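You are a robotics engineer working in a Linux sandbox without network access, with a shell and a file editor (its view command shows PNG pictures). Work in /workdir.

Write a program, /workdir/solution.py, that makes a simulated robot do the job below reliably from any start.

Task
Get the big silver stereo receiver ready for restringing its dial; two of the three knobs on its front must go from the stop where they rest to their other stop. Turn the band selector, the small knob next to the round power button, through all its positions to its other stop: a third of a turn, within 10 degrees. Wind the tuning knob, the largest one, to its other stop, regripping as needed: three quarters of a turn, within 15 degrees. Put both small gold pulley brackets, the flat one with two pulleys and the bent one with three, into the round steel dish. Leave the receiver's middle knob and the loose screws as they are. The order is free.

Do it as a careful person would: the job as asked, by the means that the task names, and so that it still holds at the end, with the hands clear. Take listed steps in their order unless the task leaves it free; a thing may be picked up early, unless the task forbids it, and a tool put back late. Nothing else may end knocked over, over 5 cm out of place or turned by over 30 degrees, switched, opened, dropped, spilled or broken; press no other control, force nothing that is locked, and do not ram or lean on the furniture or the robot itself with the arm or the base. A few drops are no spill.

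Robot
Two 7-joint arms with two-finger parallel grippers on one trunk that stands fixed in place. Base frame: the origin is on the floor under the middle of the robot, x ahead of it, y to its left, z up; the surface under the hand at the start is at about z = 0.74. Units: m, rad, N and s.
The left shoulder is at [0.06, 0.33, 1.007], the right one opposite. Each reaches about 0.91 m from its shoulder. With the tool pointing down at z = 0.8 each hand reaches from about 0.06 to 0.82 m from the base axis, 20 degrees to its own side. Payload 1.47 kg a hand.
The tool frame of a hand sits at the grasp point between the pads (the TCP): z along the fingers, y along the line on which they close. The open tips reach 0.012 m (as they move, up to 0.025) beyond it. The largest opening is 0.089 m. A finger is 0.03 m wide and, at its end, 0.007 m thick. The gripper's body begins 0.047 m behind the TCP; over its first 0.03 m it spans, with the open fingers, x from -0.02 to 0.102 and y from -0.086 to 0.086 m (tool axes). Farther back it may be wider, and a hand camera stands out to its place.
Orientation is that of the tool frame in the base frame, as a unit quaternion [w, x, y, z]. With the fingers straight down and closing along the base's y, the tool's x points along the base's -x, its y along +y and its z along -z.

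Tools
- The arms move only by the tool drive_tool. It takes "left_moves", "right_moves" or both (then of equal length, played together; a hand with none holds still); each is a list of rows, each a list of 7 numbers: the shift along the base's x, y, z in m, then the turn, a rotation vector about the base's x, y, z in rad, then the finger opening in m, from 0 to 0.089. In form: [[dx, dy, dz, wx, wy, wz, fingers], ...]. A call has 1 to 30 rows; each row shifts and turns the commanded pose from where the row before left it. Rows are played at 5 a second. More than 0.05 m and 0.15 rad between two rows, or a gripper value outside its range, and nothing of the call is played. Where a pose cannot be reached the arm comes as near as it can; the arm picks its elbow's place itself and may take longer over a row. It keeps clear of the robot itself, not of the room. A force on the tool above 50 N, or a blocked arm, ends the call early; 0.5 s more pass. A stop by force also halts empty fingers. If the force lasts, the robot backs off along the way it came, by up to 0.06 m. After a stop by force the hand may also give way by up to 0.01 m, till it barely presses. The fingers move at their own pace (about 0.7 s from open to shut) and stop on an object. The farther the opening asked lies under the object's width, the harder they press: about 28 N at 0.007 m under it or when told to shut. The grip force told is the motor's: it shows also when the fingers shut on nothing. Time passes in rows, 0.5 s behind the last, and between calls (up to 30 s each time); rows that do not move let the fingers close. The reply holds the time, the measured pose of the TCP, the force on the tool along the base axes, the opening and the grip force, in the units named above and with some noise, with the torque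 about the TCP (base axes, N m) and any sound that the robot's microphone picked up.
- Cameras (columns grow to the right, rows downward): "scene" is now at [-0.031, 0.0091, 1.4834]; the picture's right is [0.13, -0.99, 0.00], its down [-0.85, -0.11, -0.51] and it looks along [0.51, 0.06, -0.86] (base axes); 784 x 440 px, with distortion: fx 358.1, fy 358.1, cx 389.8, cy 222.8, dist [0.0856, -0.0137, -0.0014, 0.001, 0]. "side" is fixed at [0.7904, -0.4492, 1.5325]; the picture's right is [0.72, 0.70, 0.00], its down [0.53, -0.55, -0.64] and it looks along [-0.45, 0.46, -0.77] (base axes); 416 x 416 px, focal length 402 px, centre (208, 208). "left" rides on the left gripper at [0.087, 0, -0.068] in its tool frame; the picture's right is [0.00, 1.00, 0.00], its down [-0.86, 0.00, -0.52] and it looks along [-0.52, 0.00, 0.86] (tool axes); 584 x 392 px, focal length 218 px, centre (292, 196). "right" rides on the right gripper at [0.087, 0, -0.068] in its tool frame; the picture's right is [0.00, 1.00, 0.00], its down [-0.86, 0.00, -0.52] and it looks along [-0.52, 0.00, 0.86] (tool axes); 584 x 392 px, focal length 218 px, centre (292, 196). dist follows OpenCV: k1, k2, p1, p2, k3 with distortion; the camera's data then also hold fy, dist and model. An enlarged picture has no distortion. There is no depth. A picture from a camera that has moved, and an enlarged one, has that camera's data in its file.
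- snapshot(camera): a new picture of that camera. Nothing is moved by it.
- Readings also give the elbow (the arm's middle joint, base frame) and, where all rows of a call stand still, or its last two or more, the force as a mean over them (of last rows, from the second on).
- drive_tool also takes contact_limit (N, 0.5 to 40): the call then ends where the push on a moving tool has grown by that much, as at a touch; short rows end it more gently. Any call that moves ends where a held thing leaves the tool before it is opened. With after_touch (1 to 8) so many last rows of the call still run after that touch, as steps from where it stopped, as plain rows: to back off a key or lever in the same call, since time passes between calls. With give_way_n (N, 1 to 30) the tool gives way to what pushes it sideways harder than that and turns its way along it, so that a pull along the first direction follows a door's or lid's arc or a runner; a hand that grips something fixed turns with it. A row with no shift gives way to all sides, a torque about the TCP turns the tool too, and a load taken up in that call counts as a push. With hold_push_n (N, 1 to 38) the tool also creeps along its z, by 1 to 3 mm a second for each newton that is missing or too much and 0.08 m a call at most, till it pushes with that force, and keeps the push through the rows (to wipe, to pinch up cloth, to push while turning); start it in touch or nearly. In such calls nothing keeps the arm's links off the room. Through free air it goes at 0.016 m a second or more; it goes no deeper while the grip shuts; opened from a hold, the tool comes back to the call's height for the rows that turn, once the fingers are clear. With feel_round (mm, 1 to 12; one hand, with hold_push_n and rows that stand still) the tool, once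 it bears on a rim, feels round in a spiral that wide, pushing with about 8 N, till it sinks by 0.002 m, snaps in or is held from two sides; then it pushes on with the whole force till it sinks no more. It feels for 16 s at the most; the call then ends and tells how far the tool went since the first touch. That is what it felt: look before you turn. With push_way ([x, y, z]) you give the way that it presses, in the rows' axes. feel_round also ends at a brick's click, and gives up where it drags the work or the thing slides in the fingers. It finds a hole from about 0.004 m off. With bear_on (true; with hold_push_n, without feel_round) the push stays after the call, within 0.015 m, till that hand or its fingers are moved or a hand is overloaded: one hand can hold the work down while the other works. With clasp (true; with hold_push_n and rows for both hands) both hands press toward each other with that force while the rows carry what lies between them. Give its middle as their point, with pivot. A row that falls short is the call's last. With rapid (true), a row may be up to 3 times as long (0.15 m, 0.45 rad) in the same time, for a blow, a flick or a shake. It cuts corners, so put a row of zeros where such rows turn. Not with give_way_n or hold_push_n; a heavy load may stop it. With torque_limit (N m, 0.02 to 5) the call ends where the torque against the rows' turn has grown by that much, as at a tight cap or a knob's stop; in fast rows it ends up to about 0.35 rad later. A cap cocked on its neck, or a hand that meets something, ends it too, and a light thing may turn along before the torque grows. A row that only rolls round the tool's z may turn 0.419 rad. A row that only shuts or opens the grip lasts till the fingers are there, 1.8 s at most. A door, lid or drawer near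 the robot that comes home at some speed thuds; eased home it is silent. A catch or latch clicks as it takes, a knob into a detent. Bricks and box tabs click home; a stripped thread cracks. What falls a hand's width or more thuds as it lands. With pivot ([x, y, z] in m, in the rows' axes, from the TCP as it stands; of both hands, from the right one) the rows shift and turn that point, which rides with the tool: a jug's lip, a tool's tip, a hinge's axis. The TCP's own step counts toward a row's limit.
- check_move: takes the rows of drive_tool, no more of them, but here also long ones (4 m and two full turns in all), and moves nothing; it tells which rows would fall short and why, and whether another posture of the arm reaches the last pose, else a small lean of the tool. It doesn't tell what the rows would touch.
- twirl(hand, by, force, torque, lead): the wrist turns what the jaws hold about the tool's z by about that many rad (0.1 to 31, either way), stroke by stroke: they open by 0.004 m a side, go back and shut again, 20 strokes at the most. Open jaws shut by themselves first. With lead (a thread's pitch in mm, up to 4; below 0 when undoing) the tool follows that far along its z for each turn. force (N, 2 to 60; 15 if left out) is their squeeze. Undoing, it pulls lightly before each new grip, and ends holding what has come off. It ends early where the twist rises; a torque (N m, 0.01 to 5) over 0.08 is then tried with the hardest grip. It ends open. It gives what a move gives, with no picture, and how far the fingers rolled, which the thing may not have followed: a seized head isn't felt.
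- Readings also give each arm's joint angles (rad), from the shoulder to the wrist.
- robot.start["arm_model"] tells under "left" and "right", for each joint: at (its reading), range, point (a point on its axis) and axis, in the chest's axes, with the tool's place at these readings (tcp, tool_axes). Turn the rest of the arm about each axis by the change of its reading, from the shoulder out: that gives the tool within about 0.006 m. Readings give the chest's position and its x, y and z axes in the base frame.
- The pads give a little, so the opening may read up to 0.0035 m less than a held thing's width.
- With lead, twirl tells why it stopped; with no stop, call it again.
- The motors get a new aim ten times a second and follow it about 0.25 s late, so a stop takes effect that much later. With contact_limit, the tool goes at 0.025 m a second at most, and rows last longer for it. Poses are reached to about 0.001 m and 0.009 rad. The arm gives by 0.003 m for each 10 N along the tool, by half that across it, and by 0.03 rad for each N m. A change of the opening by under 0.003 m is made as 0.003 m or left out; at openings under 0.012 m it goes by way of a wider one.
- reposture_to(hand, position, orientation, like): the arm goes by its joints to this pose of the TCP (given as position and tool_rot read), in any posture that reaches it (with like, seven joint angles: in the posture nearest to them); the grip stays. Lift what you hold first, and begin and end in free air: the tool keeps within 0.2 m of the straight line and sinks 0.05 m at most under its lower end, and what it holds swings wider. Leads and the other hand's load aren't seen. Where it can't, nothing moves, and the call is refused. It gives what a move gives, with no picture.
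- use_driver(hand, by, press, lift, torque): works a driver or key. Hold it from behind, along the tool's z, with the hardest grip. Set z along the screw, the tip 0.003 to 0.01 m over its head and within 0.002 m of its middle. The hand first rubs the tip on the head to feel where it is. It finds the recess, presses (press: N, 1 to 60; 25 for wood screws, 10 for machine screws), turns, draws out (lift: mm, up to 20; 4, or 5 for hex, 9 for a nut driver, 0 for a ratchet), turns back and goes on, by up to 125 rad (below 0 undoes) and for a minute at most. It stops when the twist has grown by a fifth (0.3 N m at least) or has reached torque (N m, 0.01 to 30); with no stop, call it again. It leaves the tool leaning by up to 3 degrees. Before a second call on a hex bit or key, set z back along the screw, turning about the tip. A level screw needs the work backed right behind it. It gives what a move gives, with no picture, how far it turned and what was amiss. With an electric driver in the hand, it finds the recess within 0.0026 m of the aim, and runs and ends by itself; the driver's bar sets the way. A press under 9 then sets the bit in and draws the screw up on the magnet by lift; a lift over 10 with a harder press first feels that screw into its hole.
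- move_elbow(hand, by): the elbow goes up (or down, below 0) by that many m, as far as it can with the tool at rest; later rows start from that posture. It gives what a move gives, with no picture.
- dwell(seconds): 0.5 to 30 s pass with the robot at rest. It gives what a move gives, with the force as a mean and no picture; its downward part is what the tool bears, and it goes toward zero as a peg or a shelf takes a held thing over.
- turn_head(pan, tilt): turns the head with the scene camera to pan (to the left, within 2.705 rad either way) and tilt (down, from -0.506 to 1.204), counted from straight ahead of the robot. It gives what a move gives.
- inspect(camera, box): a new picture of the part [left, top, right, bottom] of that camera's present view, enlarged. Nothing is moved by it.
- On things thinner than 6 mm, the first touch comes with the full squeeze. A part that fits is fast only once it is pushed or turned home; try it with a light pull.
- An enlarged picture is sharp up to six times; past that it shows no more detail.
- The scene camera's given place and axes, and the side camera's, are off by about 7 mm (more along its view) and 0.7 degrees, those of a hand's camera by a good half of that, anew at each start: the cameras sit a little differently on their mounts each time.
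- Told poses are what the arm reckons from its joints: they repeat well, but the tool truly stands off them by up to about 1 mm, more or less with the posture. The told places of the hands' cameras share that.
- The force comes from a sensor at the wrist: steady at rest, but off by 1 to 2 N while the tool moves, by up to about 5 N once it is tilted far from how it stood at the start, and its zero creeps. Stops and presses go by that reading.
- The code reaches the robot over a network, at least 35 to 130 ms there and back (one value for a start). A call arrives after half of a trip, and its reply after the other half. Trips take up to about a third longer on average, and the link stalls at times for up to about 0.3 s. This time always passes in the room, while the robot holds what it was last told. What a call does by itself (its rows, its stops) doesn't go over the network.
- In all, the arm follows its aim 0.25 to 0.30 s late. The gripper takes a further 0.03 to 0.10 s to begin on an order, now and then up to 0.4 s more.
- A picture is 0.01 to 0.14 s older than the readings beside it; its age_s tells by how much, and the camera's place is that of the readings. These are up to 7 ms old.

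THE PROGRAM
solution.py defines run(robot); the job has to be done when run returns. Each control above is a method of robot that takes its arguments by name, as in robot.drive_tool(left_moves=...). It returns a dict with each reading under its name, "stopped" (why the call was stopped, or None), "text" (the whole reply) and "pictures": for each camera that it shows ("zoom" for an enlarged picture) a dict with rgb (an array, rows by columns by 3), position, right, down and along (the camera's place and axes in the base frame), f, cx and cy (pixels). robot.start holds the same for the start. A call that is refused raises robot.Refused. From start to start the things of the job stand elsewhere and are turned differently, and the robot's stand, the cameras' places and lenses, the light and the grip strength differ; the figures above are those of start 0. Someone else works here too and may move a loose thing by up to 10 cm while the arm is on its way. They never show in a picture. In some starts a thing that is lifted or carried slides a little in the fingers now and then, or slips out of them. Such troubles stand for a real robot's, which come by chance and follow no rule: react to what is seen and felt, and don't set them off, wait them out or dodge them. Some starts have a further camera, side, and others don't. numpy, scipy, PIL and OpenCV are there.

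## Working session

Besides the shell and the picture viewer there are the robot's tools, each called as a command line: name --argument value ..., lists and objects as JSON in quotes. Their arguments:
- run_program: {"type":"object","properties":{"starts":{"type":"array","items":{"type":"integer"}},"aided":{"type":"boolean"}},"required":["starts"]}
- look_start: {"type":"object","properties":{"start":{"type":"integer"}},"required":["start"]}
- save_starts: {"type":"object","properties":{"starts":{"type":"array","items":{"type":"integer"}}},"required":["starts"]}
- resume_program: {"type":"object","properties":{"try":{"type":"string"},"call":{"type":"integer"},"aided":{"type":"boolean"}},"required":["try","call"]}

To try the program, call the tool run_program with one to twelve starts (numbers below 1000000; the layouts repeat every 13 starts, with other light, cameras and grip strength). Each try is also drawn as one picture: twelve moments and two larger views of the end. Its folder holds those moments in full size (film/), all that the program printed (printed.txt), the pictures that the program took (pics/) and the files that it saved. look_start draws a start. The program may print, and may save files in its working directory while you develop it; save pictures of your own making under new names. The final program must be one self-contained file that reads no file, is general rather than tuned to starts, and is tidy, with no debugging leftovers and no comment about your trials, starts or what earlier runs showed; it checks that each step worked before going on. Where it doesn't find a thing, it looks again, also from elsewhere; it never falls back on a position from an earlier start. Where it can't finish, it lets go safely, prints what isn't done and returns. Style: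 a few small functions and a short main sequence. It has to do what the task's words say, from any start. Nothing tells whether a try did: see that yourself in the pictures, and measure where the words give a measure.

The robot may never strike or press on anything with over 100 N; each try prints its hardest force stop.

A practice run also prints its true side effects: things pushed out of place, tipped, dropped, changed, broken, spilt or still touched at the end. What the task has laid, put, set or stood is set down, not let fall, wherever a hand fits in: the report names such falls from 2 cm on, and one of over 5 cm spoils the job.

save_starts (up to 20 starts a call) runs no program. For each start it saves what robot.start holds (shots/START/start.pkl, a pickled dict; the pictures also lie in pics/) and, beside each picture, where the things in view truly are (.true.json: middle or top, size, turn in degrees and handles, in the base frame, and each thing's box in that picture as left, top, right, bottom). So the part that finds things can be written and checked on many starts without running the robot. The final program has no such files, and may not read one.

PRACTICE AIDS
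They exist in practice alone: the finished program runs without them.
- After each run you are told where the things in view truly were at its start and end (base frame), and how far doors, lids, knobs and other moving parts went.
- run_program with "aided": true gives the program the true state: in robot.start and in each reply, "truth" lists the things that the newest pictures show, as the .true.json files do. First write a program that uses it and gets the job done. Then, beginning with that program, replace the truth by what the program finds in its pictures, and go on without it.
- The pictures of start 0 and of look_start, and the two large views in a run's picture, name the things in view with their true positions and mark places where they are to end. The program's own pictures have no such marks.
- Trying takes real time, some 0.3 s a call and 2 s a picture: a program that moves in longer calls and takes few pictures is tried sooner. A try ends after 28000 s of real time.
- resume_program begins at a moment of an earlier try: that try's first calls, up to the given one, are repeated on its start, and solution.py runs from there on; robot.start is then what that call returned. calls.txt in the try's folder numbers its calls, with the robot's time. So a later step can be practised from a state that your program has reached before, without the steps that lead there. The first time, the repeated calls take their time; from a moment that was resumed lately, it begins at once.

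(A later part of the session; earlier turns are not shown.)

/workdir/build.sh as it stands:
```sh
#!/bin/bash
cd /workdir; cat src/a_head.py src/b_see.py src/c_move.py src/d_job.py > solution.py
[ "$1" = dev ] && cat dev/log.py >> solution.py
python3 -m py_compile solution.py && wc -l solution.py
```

```bash
cd /workdir; cat src/d_job.py; cat dev/log.py; cat dev/sum.py; cat dev/moved.py
```

```text
# ---------------------------------------------------------------- the knobs

def locate_panel(arms):
    """The receiver's front, measured by its dial window in three pictures from the left hand."""
    arm, pictures = arms[0], []
    rough = search(arms, find_window)
    if rough is None:
        raise Trouble("the receiver wasn't found")
    centre, heading = rough
    arm.calibrate()
    for distance, aside in ((0.26, 0.0), (0.18, 0.4), (0.18, -0.3)):
        axes = tool_axes(heading + aside, np.radians(60))
        arm.go(centre - axes @ (CAMERA_PLACE + distance * CAMERA_VIEW), axes)
        pictures.append(arm.look(centre, 0.08))
        if len(pictures) == 1:
            centre, _ = best_shift(pictures[0], window_outline(0, heading), grid(centre, [0.036] * 3, 0.003), 0.004)
        values, share = fit_outline(pictures, lambda x: window_outline(x[:3], x[3]),
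                                    np.append(centre, heading), (0.006, 0.003, 0.002))
        if share < 0.75:
            raise Trouble("the dial window isn't where it seemed to be")
        centre, heading = values[:3], values[3]
    return Panel(centre, heading)


class KnobTurner:
    """Turns one knob to its other stop. The fingers come from above and in front, and roll about its axis."""

    def __init__(self, arm, knob):
        self.arm, self.knob = arm, knob
        self.doubt = 0.004 / knob.mark_radius           # how far off a reading of the mark may be
        self.goal = self.heading = self.pivot = None

    def pose(self, roll, back=0.0, up=0.0):
        inward, upright = level(self.heading), tool_axes(self.heading, KNOB_DIP)
        offset = -(0.007 + back) * inward + (up - 0.002) * UP - upright @ FINGER_CORNER
        return self.pivot + rotation(roll * inward) @ offset, rotation(roll * inward) @ upright

    def arc(self, roll, step=0.1):
        """Poses from the hand's present roll to this one."""
        now = turn_between(self.pose(0)[1], self.arm.aim[1]) @ level(self.heading)
        return [self.pose(now + part * (roll - now)) for part in parts(abs(roll - now) / step)]

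    def read_mark(self):
        """Where the knob's mark points; the open hand rolls aside if it isn't seen."""
        face = self.pivot - self.knob.depth * level(self.heading)
        for next_roll in (0.0, *ROLL_RANGE, 0.0):
            angle = mark_angle(self.arm.look(face, 0.03), face, self.heading, self.knob)
            if angle is not None:
                return angle
            self.arm.arrive(self.arc(next_roll))
        raise Trouble("its mark isn't seen")

    def stroke(self, way, angle_left):
        """Grip, turn and let go, slowly where the stop is near. Tells whether a stop was felt."""
        arm, start, length = self.arm, ROLL_RANGE[0 if way > 0 else 1], ROLL_RANGE[1] - ROLL_RANGE[0]
        arm.arrive(self.arc(start))
        arm.set_fingers(self.knob.diameter - 0.008)
        try:
            if abs(arm.reading("opening") - self.knob.diameter) > 0.006:
                raise Trouble("the fingers didn't close on it")
            free, felt = min(angle_left - self.doubt, length), None
            if free > 0:
                felt = arm.follow(self.arc(start + way * free, 0.05), torque_limit=0.3)
            if free < length and not felt:
                most = min(max(angle_left, 0) + self.doubt + 0.1, length)
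                felt = arm.follow(self.arc(start + way * most, 0.015), torque_limit=0.15)
            return bool(felt)
        finally:
            arm.set_fingers(self.knob.diameter + 0.015)

    def wind(self):
        """Stroke by stroke, till a stop is felt and the mark shows that it is the other one."""
        angle = self.read_mark()
        if self.goal is None:
            self.goal = max(self.knob.stops, key=lambda stop: abs(stop - angle))
        way = np.sign(self.goal - np.mean(self.knob.stops))
        for _ in range(12):
            felt_stop = self.stroke(way, way * (self.goal - angle))
            angle = self.read_mark()
            if felt_stop and abs(self.goal - angle) < self.doubt:
                return
        raise Trouble("it didn't come to its other stop")

    def turn(self, panel):
        arm, self.heading = self.arm, panel.heading
        self.pivot = panel.centre + self.knob.right * level(panel.heading - np.pi / 2) + self.knob.up * UP
        arm.go(*self.pose(0, back=0.02, up=0.1))
        arm.set_fingers(self.knob.diameter + 0.015)
        try:
            arm.go(*self.pose(0, back=0.02), step=0.015)
            arm.go(*self.pose(0), step=0.004, contact_limit=5)
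            self.wind()
        finally:
            arm.go(arm.aim[0] - 0.02 * level(self.heading), step=0.008)
            arm.go(*self.pose(0, back=0.03, up=0.1), step=0.02)


# ---------------------------------------------------------------- the brackets

def loose_bracket(picture, around, span, step, dish):
    """The bracket outside the dish and within an arm's length that lies nearest to a point; else None."""
    loose = [bracket for bracket in find_brackets(picture, around, span, step)
             if apart(bracket.centre, dish) > DISH_RADIUS and apart(abs(bracket.centre), SHOULDER) < REACH + 0.04]
    return min(loose, key=lambda bracket: apart(bracket.centre, around), default=None)


def grip_yaw(arm, position, along, panel):
    """Of the two ways to close across a line, the one that the wrist reaches and that keeps off the receiver."""
    def drawback(yaw):
        twist = arm.twist(position, yaw)
        corners = position + np.array([[0.11, 0.05, 0], [0.11, -0.05, 0]]) @ tool_axes(yaw).T - panel.centre
        before, right = -corners @ level(panel.heading), corners @ level(panel.heading - np.pi / 2)
        gap = np.max([before - 0.025, FRONT_SPAN[0] - right, right - FRONT_SPAN[1]], axis=0).min()
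        return (abs(twist - arm.twist(arm.position, arm.yaw)) + 30 * max(abs(twist - np.pi) - WRIST_RANGE, 0)
                + 300 * max(0.02 - gap, 0))
    return min((along, along + np.pi), key=drawback)


def aim_at(arm, bracket, dish, panel):
    """Look from above and then from close by, till the hand hovers right over the bracket. Gives it as last seen."""
    bench = bracket.centre[2]
    arm.calibrate()
    arm.hover(bracket.centre)
    for _ in range(8):
        high = arm.position[2] > bench + AIM_HEIGHT + 0.02
        span, step = (0.16, 0.001) if high else (0.07, 0.0005)
        seen = loose_bracket(arm.look(bracket.centre, span), bracket.centre, span, step, dish)
        if seen is None and high:
            raise Trouble("the bracket isn't there any more")
        if seen is None:
            arm.rise(bench + CLEAR_HEIGHT)
            continue
        bracket = seen._replace(yaw=grip_yaw(arm, seen.centre, seen.yaw, panel))
        turn, off = abs(wrapped(bracket.yaw - arm.yaw)), apart(bracket.centre, arm.position)
        if not high and off < 0.006 and turn < 0.2:
            return bracket
        if turn > 0.5 or off > 0.03:
            arm.rise(bench + CLEAR_HEIGHT)
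        arm.travel(np.append(bracket.centre[:2], arm.aim[0][2]), bracket.yaw)
        arm.go(bracket.centre + AIM_HEIGHT * UP, step=0.025)
    raise Trouble("the bracket can't be aimed at")


def grip(arm, bracket):
    """Grip a bracket across its width. Where a finger comes down on something, feel for room a little aside."""
    bench, axes = bracket.centre[2], tool_axes(bracket.yaw)
    hover = bench + FINGER_REACH + 0.033

    def tip_height(shift):
        arm.rise(hover)
        arm.go(np.append(bracket.centre[:2] + axes[:2, :2] @ shift, hover), axes, step=0.015)
        return arm.touch_down(bench)

    arm.set_fingers(bracket.width + 0.011)
    heights = {}
    for shift in ((0, 0), (0, 0.003), (0, -0.003), (0.014, 0), (-0.014, 0)):
        heights[shift] = tip_height(shift)
        if heights[shift] < 0.004:
            break
    else:
        if tip_height(min(heights, key=heights.get)) > bracket.width / 2:
            raise Trouble("there is no room for the fingers beside the bracket")
    arm.set_fingers(0)
    if not arm.holding:
        raise Trouble("the fingers closed on nothing")


def dish_near(arm, dish):
    """Where the dish is now: as the hand's camera sees it, else the head's, else the hand's from higher up."""
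    found = find_dish(arm.look(dish, 0.17), dish, 0.13)
    if found is None:
        found = find_dish(close_up(arm.robot, "scene", dish, 0.25), dish, 0.13)
    if found is None:
        arm.rise(dish[2] + CLEAR_HEIGHT)
        found = find_dish(arm.look(dish, 0.2), dish, 0.13)
    if found is None:
        raise Trouble("the dish isn't there any more")
    return found


def lower_into_dish(arm, dish, inside, panel):
    """Carry to a free half of the dish and down onto its floor; inside tells where brackets lie in it."""
    easy = heading_of(dish - arm.shoulder) + arm.side * (EASY_TWIST + np.pi / 2)
    across = heading_of(-inside[0]) if inside else easy
    for _ in range(7):
        spot = dish + 0.022 * level(across) + CARRY_HEIGHT * UP
        if apart(spot, arm.shoulder) > REACH + 0.02:
            break
        arm.travel(spot, grip_yaw(arm, spot, across + np.pi / 2, panel), step=0.02)
        before, dish = dish, dish_near(arm, dish)
        if apart(before, dish) < 0.005:
            if -0.006 < arm.touch_down(dish[2]) - DISH_FLOOR_HEIGHT < 0.018 or not arm.holding:
                return
            arm.rise(spot[2])
            across += np.pi / 2
    raise Trouble("the bracket can't be brought onto the dish's floor")


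def lower_onto_bench(arm, place, yaw=None):
    arm.rise(place[2] + CARRY_HEIGHT)
    arm.travel(place + CARRY_HEIGHT * UP, yaw, step=0.02)
    arm.touch_down(place[2])


def move_bracket(arm, bracket, lower):
    """Lift a bracket and let go of it where lower() sets it down, or where it lay if that fails."""
    grip(arm, bracket)
    home = np.append(arm.aim[0][:2], bracket.centre[2])
    try:
        arm.go(home + CARRY_HEIGHT * UP, step=0.01)
        lower()
        if not arm.holding:
            raise Trouble("the bracket slipped out")
    except Trouble:
        arm.set_fingers(0)
        if arm.holding:
            lower_onto_bench(arm, home, bracket.yaw)
        raise
    finally:
        if arm.holding:
            arm.set_fingers(arm.reading("opening") + 0.012)


def brackets_in_dish(arm, dish):
    """Where brackets lie in the dish, from its middle."""
    arm.hover(dish)
    arm.set_fingers(WIDE_OPEN)
    floor = dish_near(arm, dish) + DISH_FLOOR_HEIGHT * UP
    return [bracket.centre - floor for bracket in find_brackets(arm.look(floor, 0.08), floor, DISH_RADIUS, 0.0007)
            if apart(bracket.centre, floor) < DISH_FLOOR_RADIUS - 0.008]


def gather_brackets(arms, panel):
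    """Move brackets till two have been set down and are seen in the dish, or no more lie about."""
    bench = np.array([0.5, 0.0, panel.centre[2] - WINDOW_HEIGHT])
    placed, inside = 0, []
    for _ in range(8):
        dish = search(arms, lambda picture: find_dish(picture, bench, 0.55))
        if dish is None:
            raise Trouble("the dish wasn't found")
        bracket = search(arms, lambda picture: loose_bracket(picture, bench, 0.55, 0.0012, dish))
        if bracket is None:
            if max(placed, len(inside)) >= 2:
                return
            raise Trouble("a bracket wasn't found")
        arm = min(arms, key=lambda arm: max(apart(arm.shoulder, bracket.centre),
                                            min(apart(arm.shoulder, dish), REACH - 0.001)))
        try:
            if apart(arm.shoulder, dish) < REACH:
                move_bracket(arm, aim_at(arm, bracket, dish, panel), partial(lower_into_dish, arm, dish, inside, panel))
                placed += 1
            else:                                       # lay it where the other arm reaches it
                place = search(arms, lambda picture: clear_place(picture, bench))
                move_bracket(arm, aim_at(arm, bracket, dish, panel), partial(lower_onto_bench, arm, place))
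        except Trouble as trouble:
            print(f"Trying again: {trouble}")
        inside = brackets_in_dish(arm, dish)
        if min(placed, len(inside)) >= 2:
            return
    raise Trouble("they couldn't be moved")


# ---------------------------------------------------------------- the job

def run(robot):
    arms = Arm(robot, "left"), Arm(robot, "right")
    steps = {f"turn the {knob.name}": KnobTurner(arms[0], knob).turn for knob in KNOBS}
    steps["put the brackets into the dish"] = partial(gather_brackets, arms)
    panel = None
    for name in 2 * list(steps):
        try:
            if name in steps:
                panel = panel or locate_panel(arms)
                steps[name](panel)
                del steps[name]
        except (Trouble, robot.Refused) as trouble:
            print(f"Couldn't {name}: {trouble}")
            panel = None
    with suppress(robot.Refused):
        park(arms)
    print("Not done: " + "; ".join(steps) if steps else "Done.")


# ---- development log (not part of the final program)
import functools, pickle
np.set_printoptions(precision=4, suppress=True, linewidth=220)
_out = open('log.txt', 'w'); _n = [0]
def _log(*a): print(*a, file=_out, flush=True)
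def _short(x):
    if isinstance(x, dict): return 'pic'
    if isinstance(x, (float, np.floating)): return round(float(x), 4)
    if isinstance(x, tuple) and hasattr(x, '_fields'): return tuple(_short(v) for v in x)
    if isinstance(x, (list, tuple)): return [_short(v) for v in x]
    return x
def _trace(name):
    f = globals()[name]
    @functools.wraps(f)
    def g(*a, **k):
        r = f(*a, **k)
        if name in ('find_brackets', 'find_dish', 'mark_angle', 'find_window'):
            _n[0] += 1; pickle.dump([tuple(x) if isinstance(x, tuple) else x for x in a], open(f'{_n[0]:03d}_{name}.pkl', 'wb'))
        _log(f'  [{_n[0]}]', name, np.degrees(r).round(1) if name == 'mark_angle' and r is not None else _short(r)); return r
    globals()[name] = g
for _f in ('find_brackets', 'find_dish', 'mark_angle', 'find_window', 'fit_outline'): _trace(_f)
_follow = Arm.follow
def _f2(s, poses, **k):
    r = _follow(s, poses, **k)
    _log(s.hand[0], 't%.1f' % s.reply['t'], len(poses), ' '.join(a[:2]+str(b) for a,b in k.items()), s.position, 'err', ((s.position - poses[-1][0]) * 1e3).round(1), 'yaw %.2f j %.1f %.1f %.1f' % (s.yaw, *s.reading('joint angles')[4:]), 'g %.3f/%.4f' % (s.grip, s.reading('opening')), 'F', s.reading('contact_force'), (r or '')[:130])
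    return r
Arm.follow = _f2
import sys,re,glob
for D in sys.argv[1:]:
    L=open(D+'/log.txt').read().split('\n'); out=[]; marks=[]; fmax=0
    for i,l in enumerate(L):
        if 'mark_angle' in l: marks.append(l.split()[-1])
        m=re.match(r'([lr]) t([\d.]+) (\d+) (\S*) ?\[(.*?)\] err \[(.*?)\] yaw (\S+) j .* g ([\d.]+)/([\d.]+) F \[(.*?)\] ?(.*)',l)
        if not m: continue
        h,t,n,k,p,e,yaw,g,o,F,stop=m.groups(); p=[float(x) for x in p.split()]; F=[float(x) for x in F.split()]
        if k.startswith('to'):
            fmax=max(fmax,sum(f*f for f in F)**.5)
            if stop: marks.append('STOP'+k[2:])
        elif k=='co2.5': out.append('%s:z%.3f/o%s%s'%(h,p[2],o[2:],'' if stop else '(no touch)'))
        elif stop: out.append('!'+h+t+' '+stop[15:90])
        elif float(g)==0 and n=='1' and p[2]<0.79: out.append('grip'+o[2:])
    print(D[5:],' '.join(marks),'Fmax %.0f'%fmax); print('   ',' '.join(out))
import sys,re,numpy as np
for D in sys.argv[1:]:
    out=[]
    for l in open(D+'/log.txt'):
        if 'find_dish' in l:
            v=re.findall(r'-?\d+\.\d+',l.split('find_dish')[1]); out.append('D(%.3f,%.3f)'%(float(v[0]),float(v[1])) if v else 'D-None')
        elif 'find_brackets' in l: out.append('b%d'%l.count('array'))
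        elif 'fit_outline' in l: out.append('f'+l.split(',')[-1].strip(' ]\n')[:4])
    print(D[5:],*out)
```

```bash
cd /workdir; ./build.sh dev
```

```text
790 solution.py
```

run_program --starts '[101,102,103,104,105,106]'

```text
start 101: the program ran to its end; ended at 234 s after 178 calls; force stops 0; side effects: none; picture: runs/011_start101/film.png
truly, at the start (base frame, m): receiver band knob middle [0.638, 0.246, 0.79], turned to 0.0 degrees (shut 0.0, open 120.0); receiver tuning knob middle [0.703, 0.083, 0.804], turned to 0.0 degrees (shut 0.0, open 270.0); three pulley bracket middle [0.541, -0.209, 0.753], turned -92.0 degrees; steel parts dish middle [0.351, 0.05, 0.761], turned 19.0 degrees; two pulley bracket middle [0.492, 0.042, 0.746], turned -149.0 degrees; receiver power button middle [0.602, 0.355, 0.79], slid to -0.0 (shut 0.0, open 0.002); pliers middle [0.572, 0.303, 0.748], turned 105.0 degrees; cross screwdriver middle [0.505, 0.26, 0.755], turned -82.0 degrees; dial cord pulley middle [0.533, -0.206, 0.756], turned to -0.0 degrees (shut 0.0, open 360.0); snapped dial cord middle [0.547, -0.146, 0.751]; 8 mm pan head screw middle [0.506, -0.047, 0.746], turned 52.0 degrees; receiver volume knob middle [0.668, 0.171, 0.79], turned to 0.0 degrees (shut 0.0, open 270.0); stereo receiver middle [0.781, 0.26, 0.812], turned -68.0 degrees; dial pointer carriage middle [0.538, -0.021, 0.747], turned -86.0 degrees; 12.8 mm crowned washer middle [0.561, -0.052, 0.74], turned -73.0 degrees; dial cord pulley middle [0.494, 0.02, 0.749], turned to -0.0 degrees (shut 0.0, open 360.0)
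truly, at the end (base frame, m): receiver band knob middle [0.638, 0.246, 0.79], turned to 120.0 degrees (shut 0.0, open 120.0); receiver tuning knob middle [0.703, 0.083, 0.804], turned to 269.6 degrees (shut 0.0, open 270.0); three pulley bracket middle [0.355, 0.027, 0.767], turned 26.0 degrees; steel parts dish middle [0.351, 0.05, 0.761], turned 19.0 degrees; two pulley bracket middle [0.344, 0.069, 0.76], turned -73.0 degrees; parts scale tare button middle [0.314, 0.545, 0.759], slid to -0.0 (shut 0.0, open 0.002); parts scale middle [0.4, 0.6, 0.749], turned -90.0 degrees; sorting tray middle [0.528, -0.435, 0.75], turned -90.0 degrees; cross screwdriver middle [0.505, 0.26, 0.755], turned -82.0 degrees; receiver power button middle [0.602, 0.355, 0.79], slid to -0.0 (shut 0.0, open 0.002); pulled tuning knob middle [0.53, -0.7, 0.749], turned -90.0 degrees; pliers middle [0.572, 0.303, 0.748], turned 105.0 degrees
truly, parts that move: receiver band knob turns from 0 (shut) to 120 (open) degrees: 0 at the start, 0 to 120 on the way, 120 at the end; receiver tuning knob turns from 0 (shut) to 270 (open) degrees: 0 at the start, 0 to 269.6 on the way, 269.6 at the end; receiver power button slides from 0 (shut) to 2 (open) mm: -0 at the start, -0 to -0 on the way, -0 at the end; dial cord pulley turns from 0 (shut) to 360 (open) degrees: -0 at the start, -0 to -0 on the way, -0 at the end; receiver volume knob turns from 0 (shut) to 270 (open) degrees: 0 at the start, 0 to 0 on the way, 0 at the end; dial cord pulley turns from 0 (shut) to 360 (open) degrees: -0 at the start, -0 to -0 on the way, -0 at the end; parts scale tare button slides from 0 (shut) to 2 (open) mm: -0 at the start, -0 to -0 on the way, -0 at the end; dial cord pulley turns from 0 (shut)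 to 360 (open) degrees: -0 at the start, -0 to -0 on the way, -0 at the end
Done.

start 102: the program ran to its end; ended at 251 s after 194 calls; force stops 0; side effects: none; picture: runs/011_start102/film.png
truly, at the start (base frame, m): receiver band knob middle [0.638, 0.246, 0.79], turned to 0.0 degrees (shut 0.0, open 120.0); receiver tuning knob middle [0.703, 0.083, 0.804], turned to 0.0 degrees (shut 0.0, open 270.0); three pulley bracket middle [0.527, -0.244, 0.753], turned 112.0 degrees; steel parts dish middle [0.358, 0.003, 0.761], turned -162.0 degrees; two pulley bracket middle [0.497, 0.035, 0.746], turned 37.0 degrees; snapped dial cord middle [0.547, -0.146, 0.751]; dial cord pulley middle [0.493, 0.021, 0.749], turned to -0.0 degrees (shut 0.0, open 360.0); dial pointer carriage middle [0.538, -0.021, 0.747], turned -86.0 degrees; dial cord pulley middle [0.536, -0.244, 0.756], turned to -0.0 degrees (shut 0.0, open 360.0); dial cord pulley middle [0.492, 0.057, 0.749], turned to -0.0 degrees (shut 0.0, open 360.0); cross screwdriver middle [0.505, 0.26, 0.755], turned -82.0 degrees; receiver power button middle [0.602, 0.355, 0.79], slid to -0.0 (shut 0.0, open 0.002); pliers middle [0.572, 0.303, 0.748], turned 105.0 degrees; receiver volume knob middle [0.668, 0.172, 0.79], turned to 0.0 degrees (shut 0.0, open 270.0); parts scale tare button middle [0.314, 0.545, 0.759], slid to -0.0 (shut 0.0, open 0.002); zip bag middle [0.714, -0.292, 0.742], its own corners [[0.637, -0.372, 0.744], [0.798, -0.363, 0.745], [0.79, -0.214, 0.743], [0.63, -0.222, 0.745]], 100% lying open
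truly, at the end (base frame, m): receiver band knob middle [0.638, 0.246, 0.79], turned to 120.0 degrees (shut 0.0, open 120.0); receiver tuning knob middle [0.703, 0.083, 0.804], turned to 269.8 degrees (shut 0.0, open 270.0); three pulley bracket middle [0.356, -0.02, 0.767], turned 177.0 degrees; steel parts dish middle [0.358, 0.003, 0.761], turned -162.0 degrees; two pulley bracket middle [0.365, 0.024, 0.76], turned 105.0 degrees; parts scale tare button middle [0.314, 0.545, 0.759], slid to -0.0 (shut 0.0, open 0.002); parts scale middle [0.4, 0.6, 0.749], turned -90.0 degrees; sorting tray middle [0.528, -0.435, 0.75], turned -90.0 degrees; cross screwdriver middle [0.505, 0.26, 0.755], turned -82.0 degrees; receiver power button middle [0.602, 0.355, 0.79], slid to -0.0 (shut 0.0, open 0.002); pulled tuning knob middle [0.53, -0.7, 0.749], turned -90.0 degrees; pliers middle [0.572, 0.303, 0.748], turned 105.0 degrees
truly, parts that move: receiver band knob turns from 0 (shut) to 120 (open) degrees: 0 at the start, 0 to 120 on the way, 120 at the end; receiver tuning knob turns from 0 (shut) to 270 (open) degrees: 0 at the start, 0 to 269.8 on the way, 269.8 at the end; dial cord pulley turns from 0 (shut) to 360 (open) degrees: -0 at the start, -0 to -0 on the way, -0 at the end; dial cord pulley turns from 0 (shut) to 360 (open) degrees: -0 at the start, -0 to 4.8 on the way, 4.8 at the end; dial cord pulley turns from 0 (shut) to 360 (open) degrees: -0 at the start, -0 to -0 on the way, -0 at the end; receiver power button slides from 0 (shut) to 2 (open) mm: -0 at the start, -0 to -0 on the way, -0 at the end; receiver volume knob turns from 0 (shut) to 270 (open) degrees: 0 at the start, 0 to 0 on the way, 0 at the end; parts scale tare button slides from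 0 (shut) to 2 (open) mm: -0 at the start, -0 to -0 on the way, -0 at the end
Couldn't turn the tuning knob: the left hand didn't get to [0.664 0.069 0.917]: out of reach
Done.

start 103: the program ran to its end; ended at 236 s after 175 calls; force stops 0; side effects: none; picture: runs/011_start103/film.png
truly, at the start (base frame, m): receiver band knob middle [0.638, 0.246, 0.79], turned to 0.0 degrees (shut 0.0, open 120.0); receiver tuning knob middle [0.703, 0.083, 0.804], turned to 0.0 degrees (shut 0.0, open 270.0); three pulley bracket middle [0.533, -0.268, 0.753], turned -11.0 degrees; steel parts dish middle [0.336, -0.048, 0.761], turned 34.0 degrees; two pulley bracket middle [0.502, 0.101, 0.746], turned 22.0 degrees; receiver power button middle [0.602, 0.355, 0.79], slid to -0.0 (shut 0.0, open 0.002); pliers middle [0.572, 0.303, 0.748], turned 105.0 degrees; cross screwdriver middle [0.505, 0.26, 0.755], turned -82.0 degrees; receiver volume knob middle [0.668, 0.171, 0.79], turned to 0.0 degrees (shut 0.0, open 270.0); stereo receiver middle [0.781, 0.26, 0.812], turned -68.0 degrees; snapped dial cord middle [0.547, -0.146, 0.751]; dial pointer carriage middle [0.538, -0.021, 0.747], turned -86.0 degrees; 12.8 mm crowned washer middle [0.561, -0.052, 0.74], turned -73.0 degrees; dial cord pulley middle [0.503, 0.124, 0.749], turned to -0.0 degrees (shut 0.0, open 360.0); dial cord pulley middle [0.528, -0.276, 0.756], turned to -0.0 degrees (shut 0.0, open 360.0); dial cord pulley middle [0.495, 0.089, 0.749], turned to -0.0 degrees (shut 0.0, open 360.0)
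truly, at the end (base frame, m): receiver band knob middle [0.638, 0.246, 0.79], turned to 120.0 degrees (shut 0.0, open 120.0); receiver tuning knob middle [0.703, 0.083, 0.804], turned to 269.9 degrees (shut 0.0, open 270.0); three pulley bracket middle [0.329, -0.068, 0.767], turned -1.0 degrees; steel parts dish middle [0.336, -0.048, 0.761], turned 34.0 degrees; two pulley bracket middle [0.341, -0.027, 0.76], turned -75.0 degrees; parts scale tare button middle [0.314, 0.545, 0.759], slid to -0.0 (shut 0.0, open 0.002); parts scale middle [0.4, 0.6, 0.749], turned -90.0 degrees; sorting tray middle [0.528, -0.435, 0.75], turned -90.0 degrees; cross screwdriver middle [0.505, 0.26, 0.755], turned -82.0 degrees; receiver power button middle [0.602, 0.355, 0.79], slid to -0.0 (shut 0.0, open 0.002); pulled tuning knob middle [0.53, -0.7, 0.749], turned -90.0 degrees; pliers middle [0.572, 0.303, 0.748], turned 105.0 degrees
truly, parts that move: receiver band knob turns from 0 (shut) to 120 (open) degrees: 0 at the start, 0 to 120 on the way, 120 at the end; receiver tuning knob turns from 0 (shut) to 270 (open) degrees: 0 at the start, 0 to 269.9 on the way, 269.9 at the end; receiver power button slides from 0 (shut) to 2 (open) mm: -0 at the start, -0 to -0 on the way, -0 at the end; receiver volume knob turns from 0 (shut) to 270 (open) degrees: 0 at the start, 0 to 0 on the way, 0 at the end; dial cord pulley turns from 0 (shut) to 360 (open) degrees: -0 at the start, -0 to -0 on the way, -0 at the end; dial cord pulley turns from 0 (shut) to 360 (open) degrees: -0 at the start, -0 to -0 on the way, -0 at the end; dial cord pulley turns from 0 (shut) to 360 (open) degrees: -0 at the start, -0 to -0 on the way, -0 at the end; dial cord pulley turns from 0 (shut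) to 360 (open) degrees: -0 at the start, -0 to -0 on the way, -0 at the end
Done.

start 104: the program ran to its end; ended at 291 s after 221 calls; force stops 0; side effects: none; picture: runs/011_start104/film.png
truly, at the start (base frame, m): receiver band knob middle [0.638, 0.246, 0.79], turned to 0.0 degrees (shut 0.0, open 120.0); receiver tuning knob middle [0.703, 0.083, 0.804], turned to 0.0 degrees (shut 0.0, open 270.0); three pulley bracket middle [0.483, -0.294, 0.753], turned 1.0 degrees; steel parts dish middle [0.323, -0.138, 0.761], turned -7.0 degrees; two pulley bracket middle [0.501, 0.091, 0.746], turned -163.0 degrees; parts scale tare button middle [0.314, 0.545, 0.759], slid to -0.0 (shut 0.0, open 0.002); parts scale middle [0.4, 0.6, 0.749], turned -90.0 degrees; snapped dial cord middle [0.547, -0.146, 0.751]; dial cord pulley middle [0.48, -0.303, 0.756], turned to -0.0 degrees (shut 0.0, open 360.0); snapped dial cord middle [0.6, -0.148, 0.748]; dial pointer carriage middle [0.538, -0.021, 0.747], turned -86.0 degrees; dial cord pulley middle [0.498, 0.069, 0.749], turned to -0.0 degrees (shut 0.0, open 360.0); dial cord pulley middle [0.509, 0.103, 0.749], turned to -0.0 degrees (shut 0.0, open 360.0); sorting tray middle [0.528, -0.435, 0.75], turned -90.0 degrees; zip bag middle [0.714, -0.292, 0.742], its own corners [[0.637, -0.372, 0.744], [0.798, -0.364, 0.745], [0.79, -0.214, 0.743], [0.63, -0.223, 0.745]], 100% lying open; stereo receiver cord middle [0.67, 0.626, 0.753]
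truly, at the end (base frame, m): receiver band knob middle [0.638, 0.246, 0.79], turned to 120.0 degrees (shut 0.0, open 120.0); receiver tuning knob middle [0.703, 0.083, 0.804], turned to 269.6 degrees (shut 0.0, open 270.0); three pulley bracket middle [0.345, -0.155, 0.767], turned 11.0 degrees; steel parts dish middle [0.323, -0.138, 0.761], turned -7.0 degrees; two pulley bracket middle [0.307, -0.119, 0.76], turned 172.0 degrees; parts scale tare button middle [0.314, 0.545, 0.759], slid to -0.0 (shut 0.0, open 0.002); parts scale middle [0.4, 0.6, 0.749], turned -90.0 degrees; sorting tray middle [0.528, -0.435, 0.75], turned -90.0 degrees; cross screwdriver middle [0.505, 0.26, 0.755], turned -82.0 degrees; dial cord pulley middle [0.344, -0.164, 0.77], turned to -240.1 degrees (shut 0.0, open 360.0); receiver power button middle [0.602, 0.355, 0.79], slid to -0.0 (shut 0.0, open 0.002); pulled tuning knob middle [0.53, -0.7, 0.749], turned -90.0 degrees; pliers middle [0.572, 0.303, 0.748], turned 105.0 degrees
truly, parts that move: receiver band knob turns from 0 (shut) to 120 (open) degrees: 0 at the start, 0 to 120 on the way, 120 at the end; receiver tuning knob turns from 0 (shut) to 270 (open) degrees: 0 at the start, 0 to 269.6 on the way, 269.6 at the end; parts scale tare button slides from 0 (shut) to 2 (open) mm: -0 at the start, -0 to -0 on the way, -0 at the end; dial cord pulley turns from 0 (shut) to 360 (open) degrees: -0 at the start, -0 to -0 on the way, -0 at the end; dial cord pulley turns from 0 (shut) to 360 (open) degrees: -0 at the start, -0 to -0 on the way, -0 at the end; dial cord pulley turns from 0 (shut) to 360 (open) degrees: -0 at the start, -0 to -0 on the way, -0 at the end; dial cord pulley turns from 0 (shut) to 360 (open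) degrees: -0 at the start, -240.1 to -0 on the way, -240.1 at the end; receiver power button slides from 0 (shut) to 2 (open) mm: -0 at the start, -0 to -0 on the way, -0 at the end
Couldn't turn the tuning knob: the left hand didn't get to [0.664 0.068 0.916]: out of reach
Done.

start 105: the program ran to its end; ended at 232 s after 181 calls; force stops 0; side effects: none; picture: runs/011_start105/film.png
truly, at the start (base frame, m): receiver band knob middle [0.638, 0.196, 0.79], turned to 0.0 degrees (shut 0.0, open 120.0); receiver tuning knob middle [0.703, 0.033, 0.804], turned to 0.0 degrees (shut 0.0, open 270.0); three pulley bracket middle [0.586, -0.321, 0.753], turned 76.0 degrees; steel parts dish middle [0.292, -0.005, 0.761], turned 94.0 degrees; two pulley bracket middle [0.509, -0.004, 0.746], turned 103.0 degrees; cross screwdriver middle [0.505, 0.21, 0.755], turned -82.0 degrees; dial cord pulley middle [0.488, 0.0, 0.749], turned to -0.0 degrees (shut 0.0, open 360.0); receiver power button middle [0.602, 0.305, 0.79], slid to -0.0 (shut 0.0, open 0.002); receiver volume knob middle [0.668, 0.121, 0.79], turned to 0.0 degrees (shut 0.0, open 270.0); pliers middle [0.572, 0.253, 0.748], turned 105.0 degrees; dial cord pulley middle [0.521, -0.013, 0.749], turned to -0.0 degrees (shut 0.0, open 360.0); snapped dial cord middle [0.547, -0.196, 0.751]; dial pointer carriage middle [0.538, -0.071, 0.747], turned -86.0 degrees; snapped dial cord middle [0.6, -0.198, 0.748]; stereo receiver middle [0.781, 0.21, 0.812], turned -68.0 degrees; dial cord pulley middle [0.593, -0.326, 0.756], turned to -0.0 degrees (shut 0.0, open 360.0)
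truly, at the end (base frame, m): receiver band knob middle [0.638, 0.195, 0.79], turned to 120.0 degrees (shut 0.0, open 120.0); receiver tuning knob middle [0.703, 0.033, 0.804], turned to 269.3 degrees (shut 0.0, open 270.0); three pulley bracket middle [0.274, 0.01, 0.767], turned 49.0 degrees; steel parts dish middle [0.292, -0.005, 0.761], turned 94.0 degrees; two pulley bracket middle [0.312, -0.021, 0.764], turned 149.0 degrees; parts scale tare button middle [0.314, 0.495, 0.759], slid to -0.0 (shut 0.0, open 0.002); parts scale middle [0.4, 0.55, 0.749], turned -90.0 degrees; sorting tray middle [0.528, -0.485, 0.75], turned -90.0 degrees; receiver power button middle [0.602, 0.305, 0.79], slid to -0.0 (shut 0.0, open 0.002); cross screwdriver middle [0.505, 0.21, 0.755], turned -82.0 degrees
truly, parts that move: receiver band knob turns from 0 (shut) to 120 (open) degrees: 0 at the start, 0 to 120 on the way, 120 at the end; receiver tuning knob turns from 0 (shut) to 270 (open) degrees: 0 at the start, 0 to 269.3 on the way, 269.3 at the end; dial cord pulley turns from 0 (shut) to 360 (open) degrees: -0 at the start, -0 to -0 on the way, -0 at the end; receiver power button slides from 0 (shut) to 2 (open) mm: -0 at the start, -0 to -0 on the way, -0 at the end; receiver volume knob turns from 0 (shut) to 270 (open) degrees: 0 at the start, 0 to 0 on the way, 0 at the end; dial cord pulley turns from 0 (shut) to 360 (open) degrees: -0 at the start, -0 to -0 on the way, -0 at the end; dial cord pulley turns from 0 (shut) to 360 (open) degrees: -0 at the start, -0 to -0 on the way, -0 at the end; parts scale tare button slides from 0 (shut) to 2 (open) mm: -0 at the start, -0 to -0 on the way, -0 at the end
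Done.

start 106: the program ran to its end; ended at 244 s after 171 calls; force stops 0; side effects: none; picture: runs/011_start106/film.png
truly, at the start (base frame, m): receiver band knob middle [0.638, 0.296, 0.79], turned to 0.0 degrees (shut 0.0, open 120.0); receiver tuning knob middle [0.703, 0.133, 0.804], turned to 0.0 degrees (shut 0.0, open 270.0); three pulley bracket middle [0.565, -0.208, 0.753], turned 1.0 degrees; steel parts dish middle [0.364, 0.122, 0.761], turned -70.0 degrees; two pulley bracket middle [0.664, -0.09, 0.746], turned 0.0 degrees; cross screwdriver middle [0.505, 0.31, 0.755], turned -82.0 degrees; receiver volume knob middle [0.668, 0.221, 0.79], turned to 0.0 degrees (shut 0.0, open 270.0); pliers middle [0.572, 0.353, 0.748], turned 105.0 degrees; receiver power button middle [0.602, 0.405, 0.79], slid to -0.0 (shut 0.0, open 0.002); dial pointer carriage middle [0.538, 0.029, 0.747], turned -86.0 degrees; snapped dial cord middle [0.547, -0.096, 0.751]; dial cord pulley middle [0.543, -0.207, 0.744], turned to 0.0 degrees (shut 0.0, open 360.0); dial cord pulley middle [0.562, -0.217, 0.756], turned to -0.0 degrees (shut 0.0, open 360.0); stereo receiver middle [0.781, 0.31, 0.812], turned -68.0 degrees; snapped dial cord middle [0.6, -0.098, 0.748]
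truly, at the end (base frame, m): receiver band knob middle [0.638, 0.296, 0.79], turned to 120.0 degrees (shut 0.0, open 120.0); receiver tuning knob middle [0.703, 0.133, 0.804], turned to 269.8 degrees (shut 0.0, open 270.0); three pulley bracket middle [0.36, 0.142, 0.767], turned 18.0 degrees; steel parts dish middle [0.364, 0.122, 0.761], turned -70.0 degrees; two pulley bracket middle [0.365, 0.095, 0.764], turned -30.0 degrees; parts scale tare button middle [0.314, 0.595, 0.759], slid to -0.0 (shut 0.0, open 0.002); parts scale middle [0.4, 0.65, 0.749], turned -90.0 degrees; sorting tray middle [0.528, -0.385, 0.75], turned -90.0 degrees; cross screwdriver middle [0.505, 0.31, 0.755], turned -82.0 degrees; receiver power button middle [0.602, 0.405, 0.79], slid to -0.0 (shut 0.0, open 0.002); pulled tuning knob middle [0.53, -0.65, 0.749], turned -90.0 degrees; pulled tone knob middle [0.515, -0.705, 0.749], turned -10.0 degrees; pliers middle [0.572, 0.353, 0.748], turned 105.0 degrees; dial cord pulley middle [0.354, 0.141, 0.761], turned to -0.0 degrees (shut 0.0, open 360.0); dial cord pulley middle [0.36, 0.133, 0.77], turned to 9.1 degrees (shut 0.0, open 360.0); dial cord pulley middle [0.339, 0.137, 0.758], turned to 5.0 degrees (shut 0.0, open 360.0)
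truly, parts that move: receiver band knob turns from 0 (shut) to 120 (open) degrees: 0 at the start, 0 to 120 on the way, 120 at the end; receiver tuning knob turns from 0 (shut) to 270 (open) degrees: 0 at the start, 0 to 269.8 on the way, 269.8 at the end; receiver volume knob turns from 0 (shut) to 270 (open) degrees: 0 at the start, 0 to 0 on the way, 0 at the end; receiver power button slides from 0 (shut) to 2 (open) mm: -0 at the start, -0 to -0 on the way, -0 at the end; dial cord pulley turns from 0 (shut) to 360 (open) degrees: 0 at the start, 0 to 0 on the way, 0 at the end; dial cord pulley turns from 0 (shut) to 360 (open) degrees: -0 at the start, -0 to -0 on the way, -0 at the end; parts scale tare button slides from 0 (shut) to 2 (open) mm: -0 at the start, -0 to -0 on the way, -0 at the end; receiver rod aerial turns from 0 (shut) to 90 (open) degrees: -0 at the start, -0 to -0 on the way, -0 at the end
Done.
```

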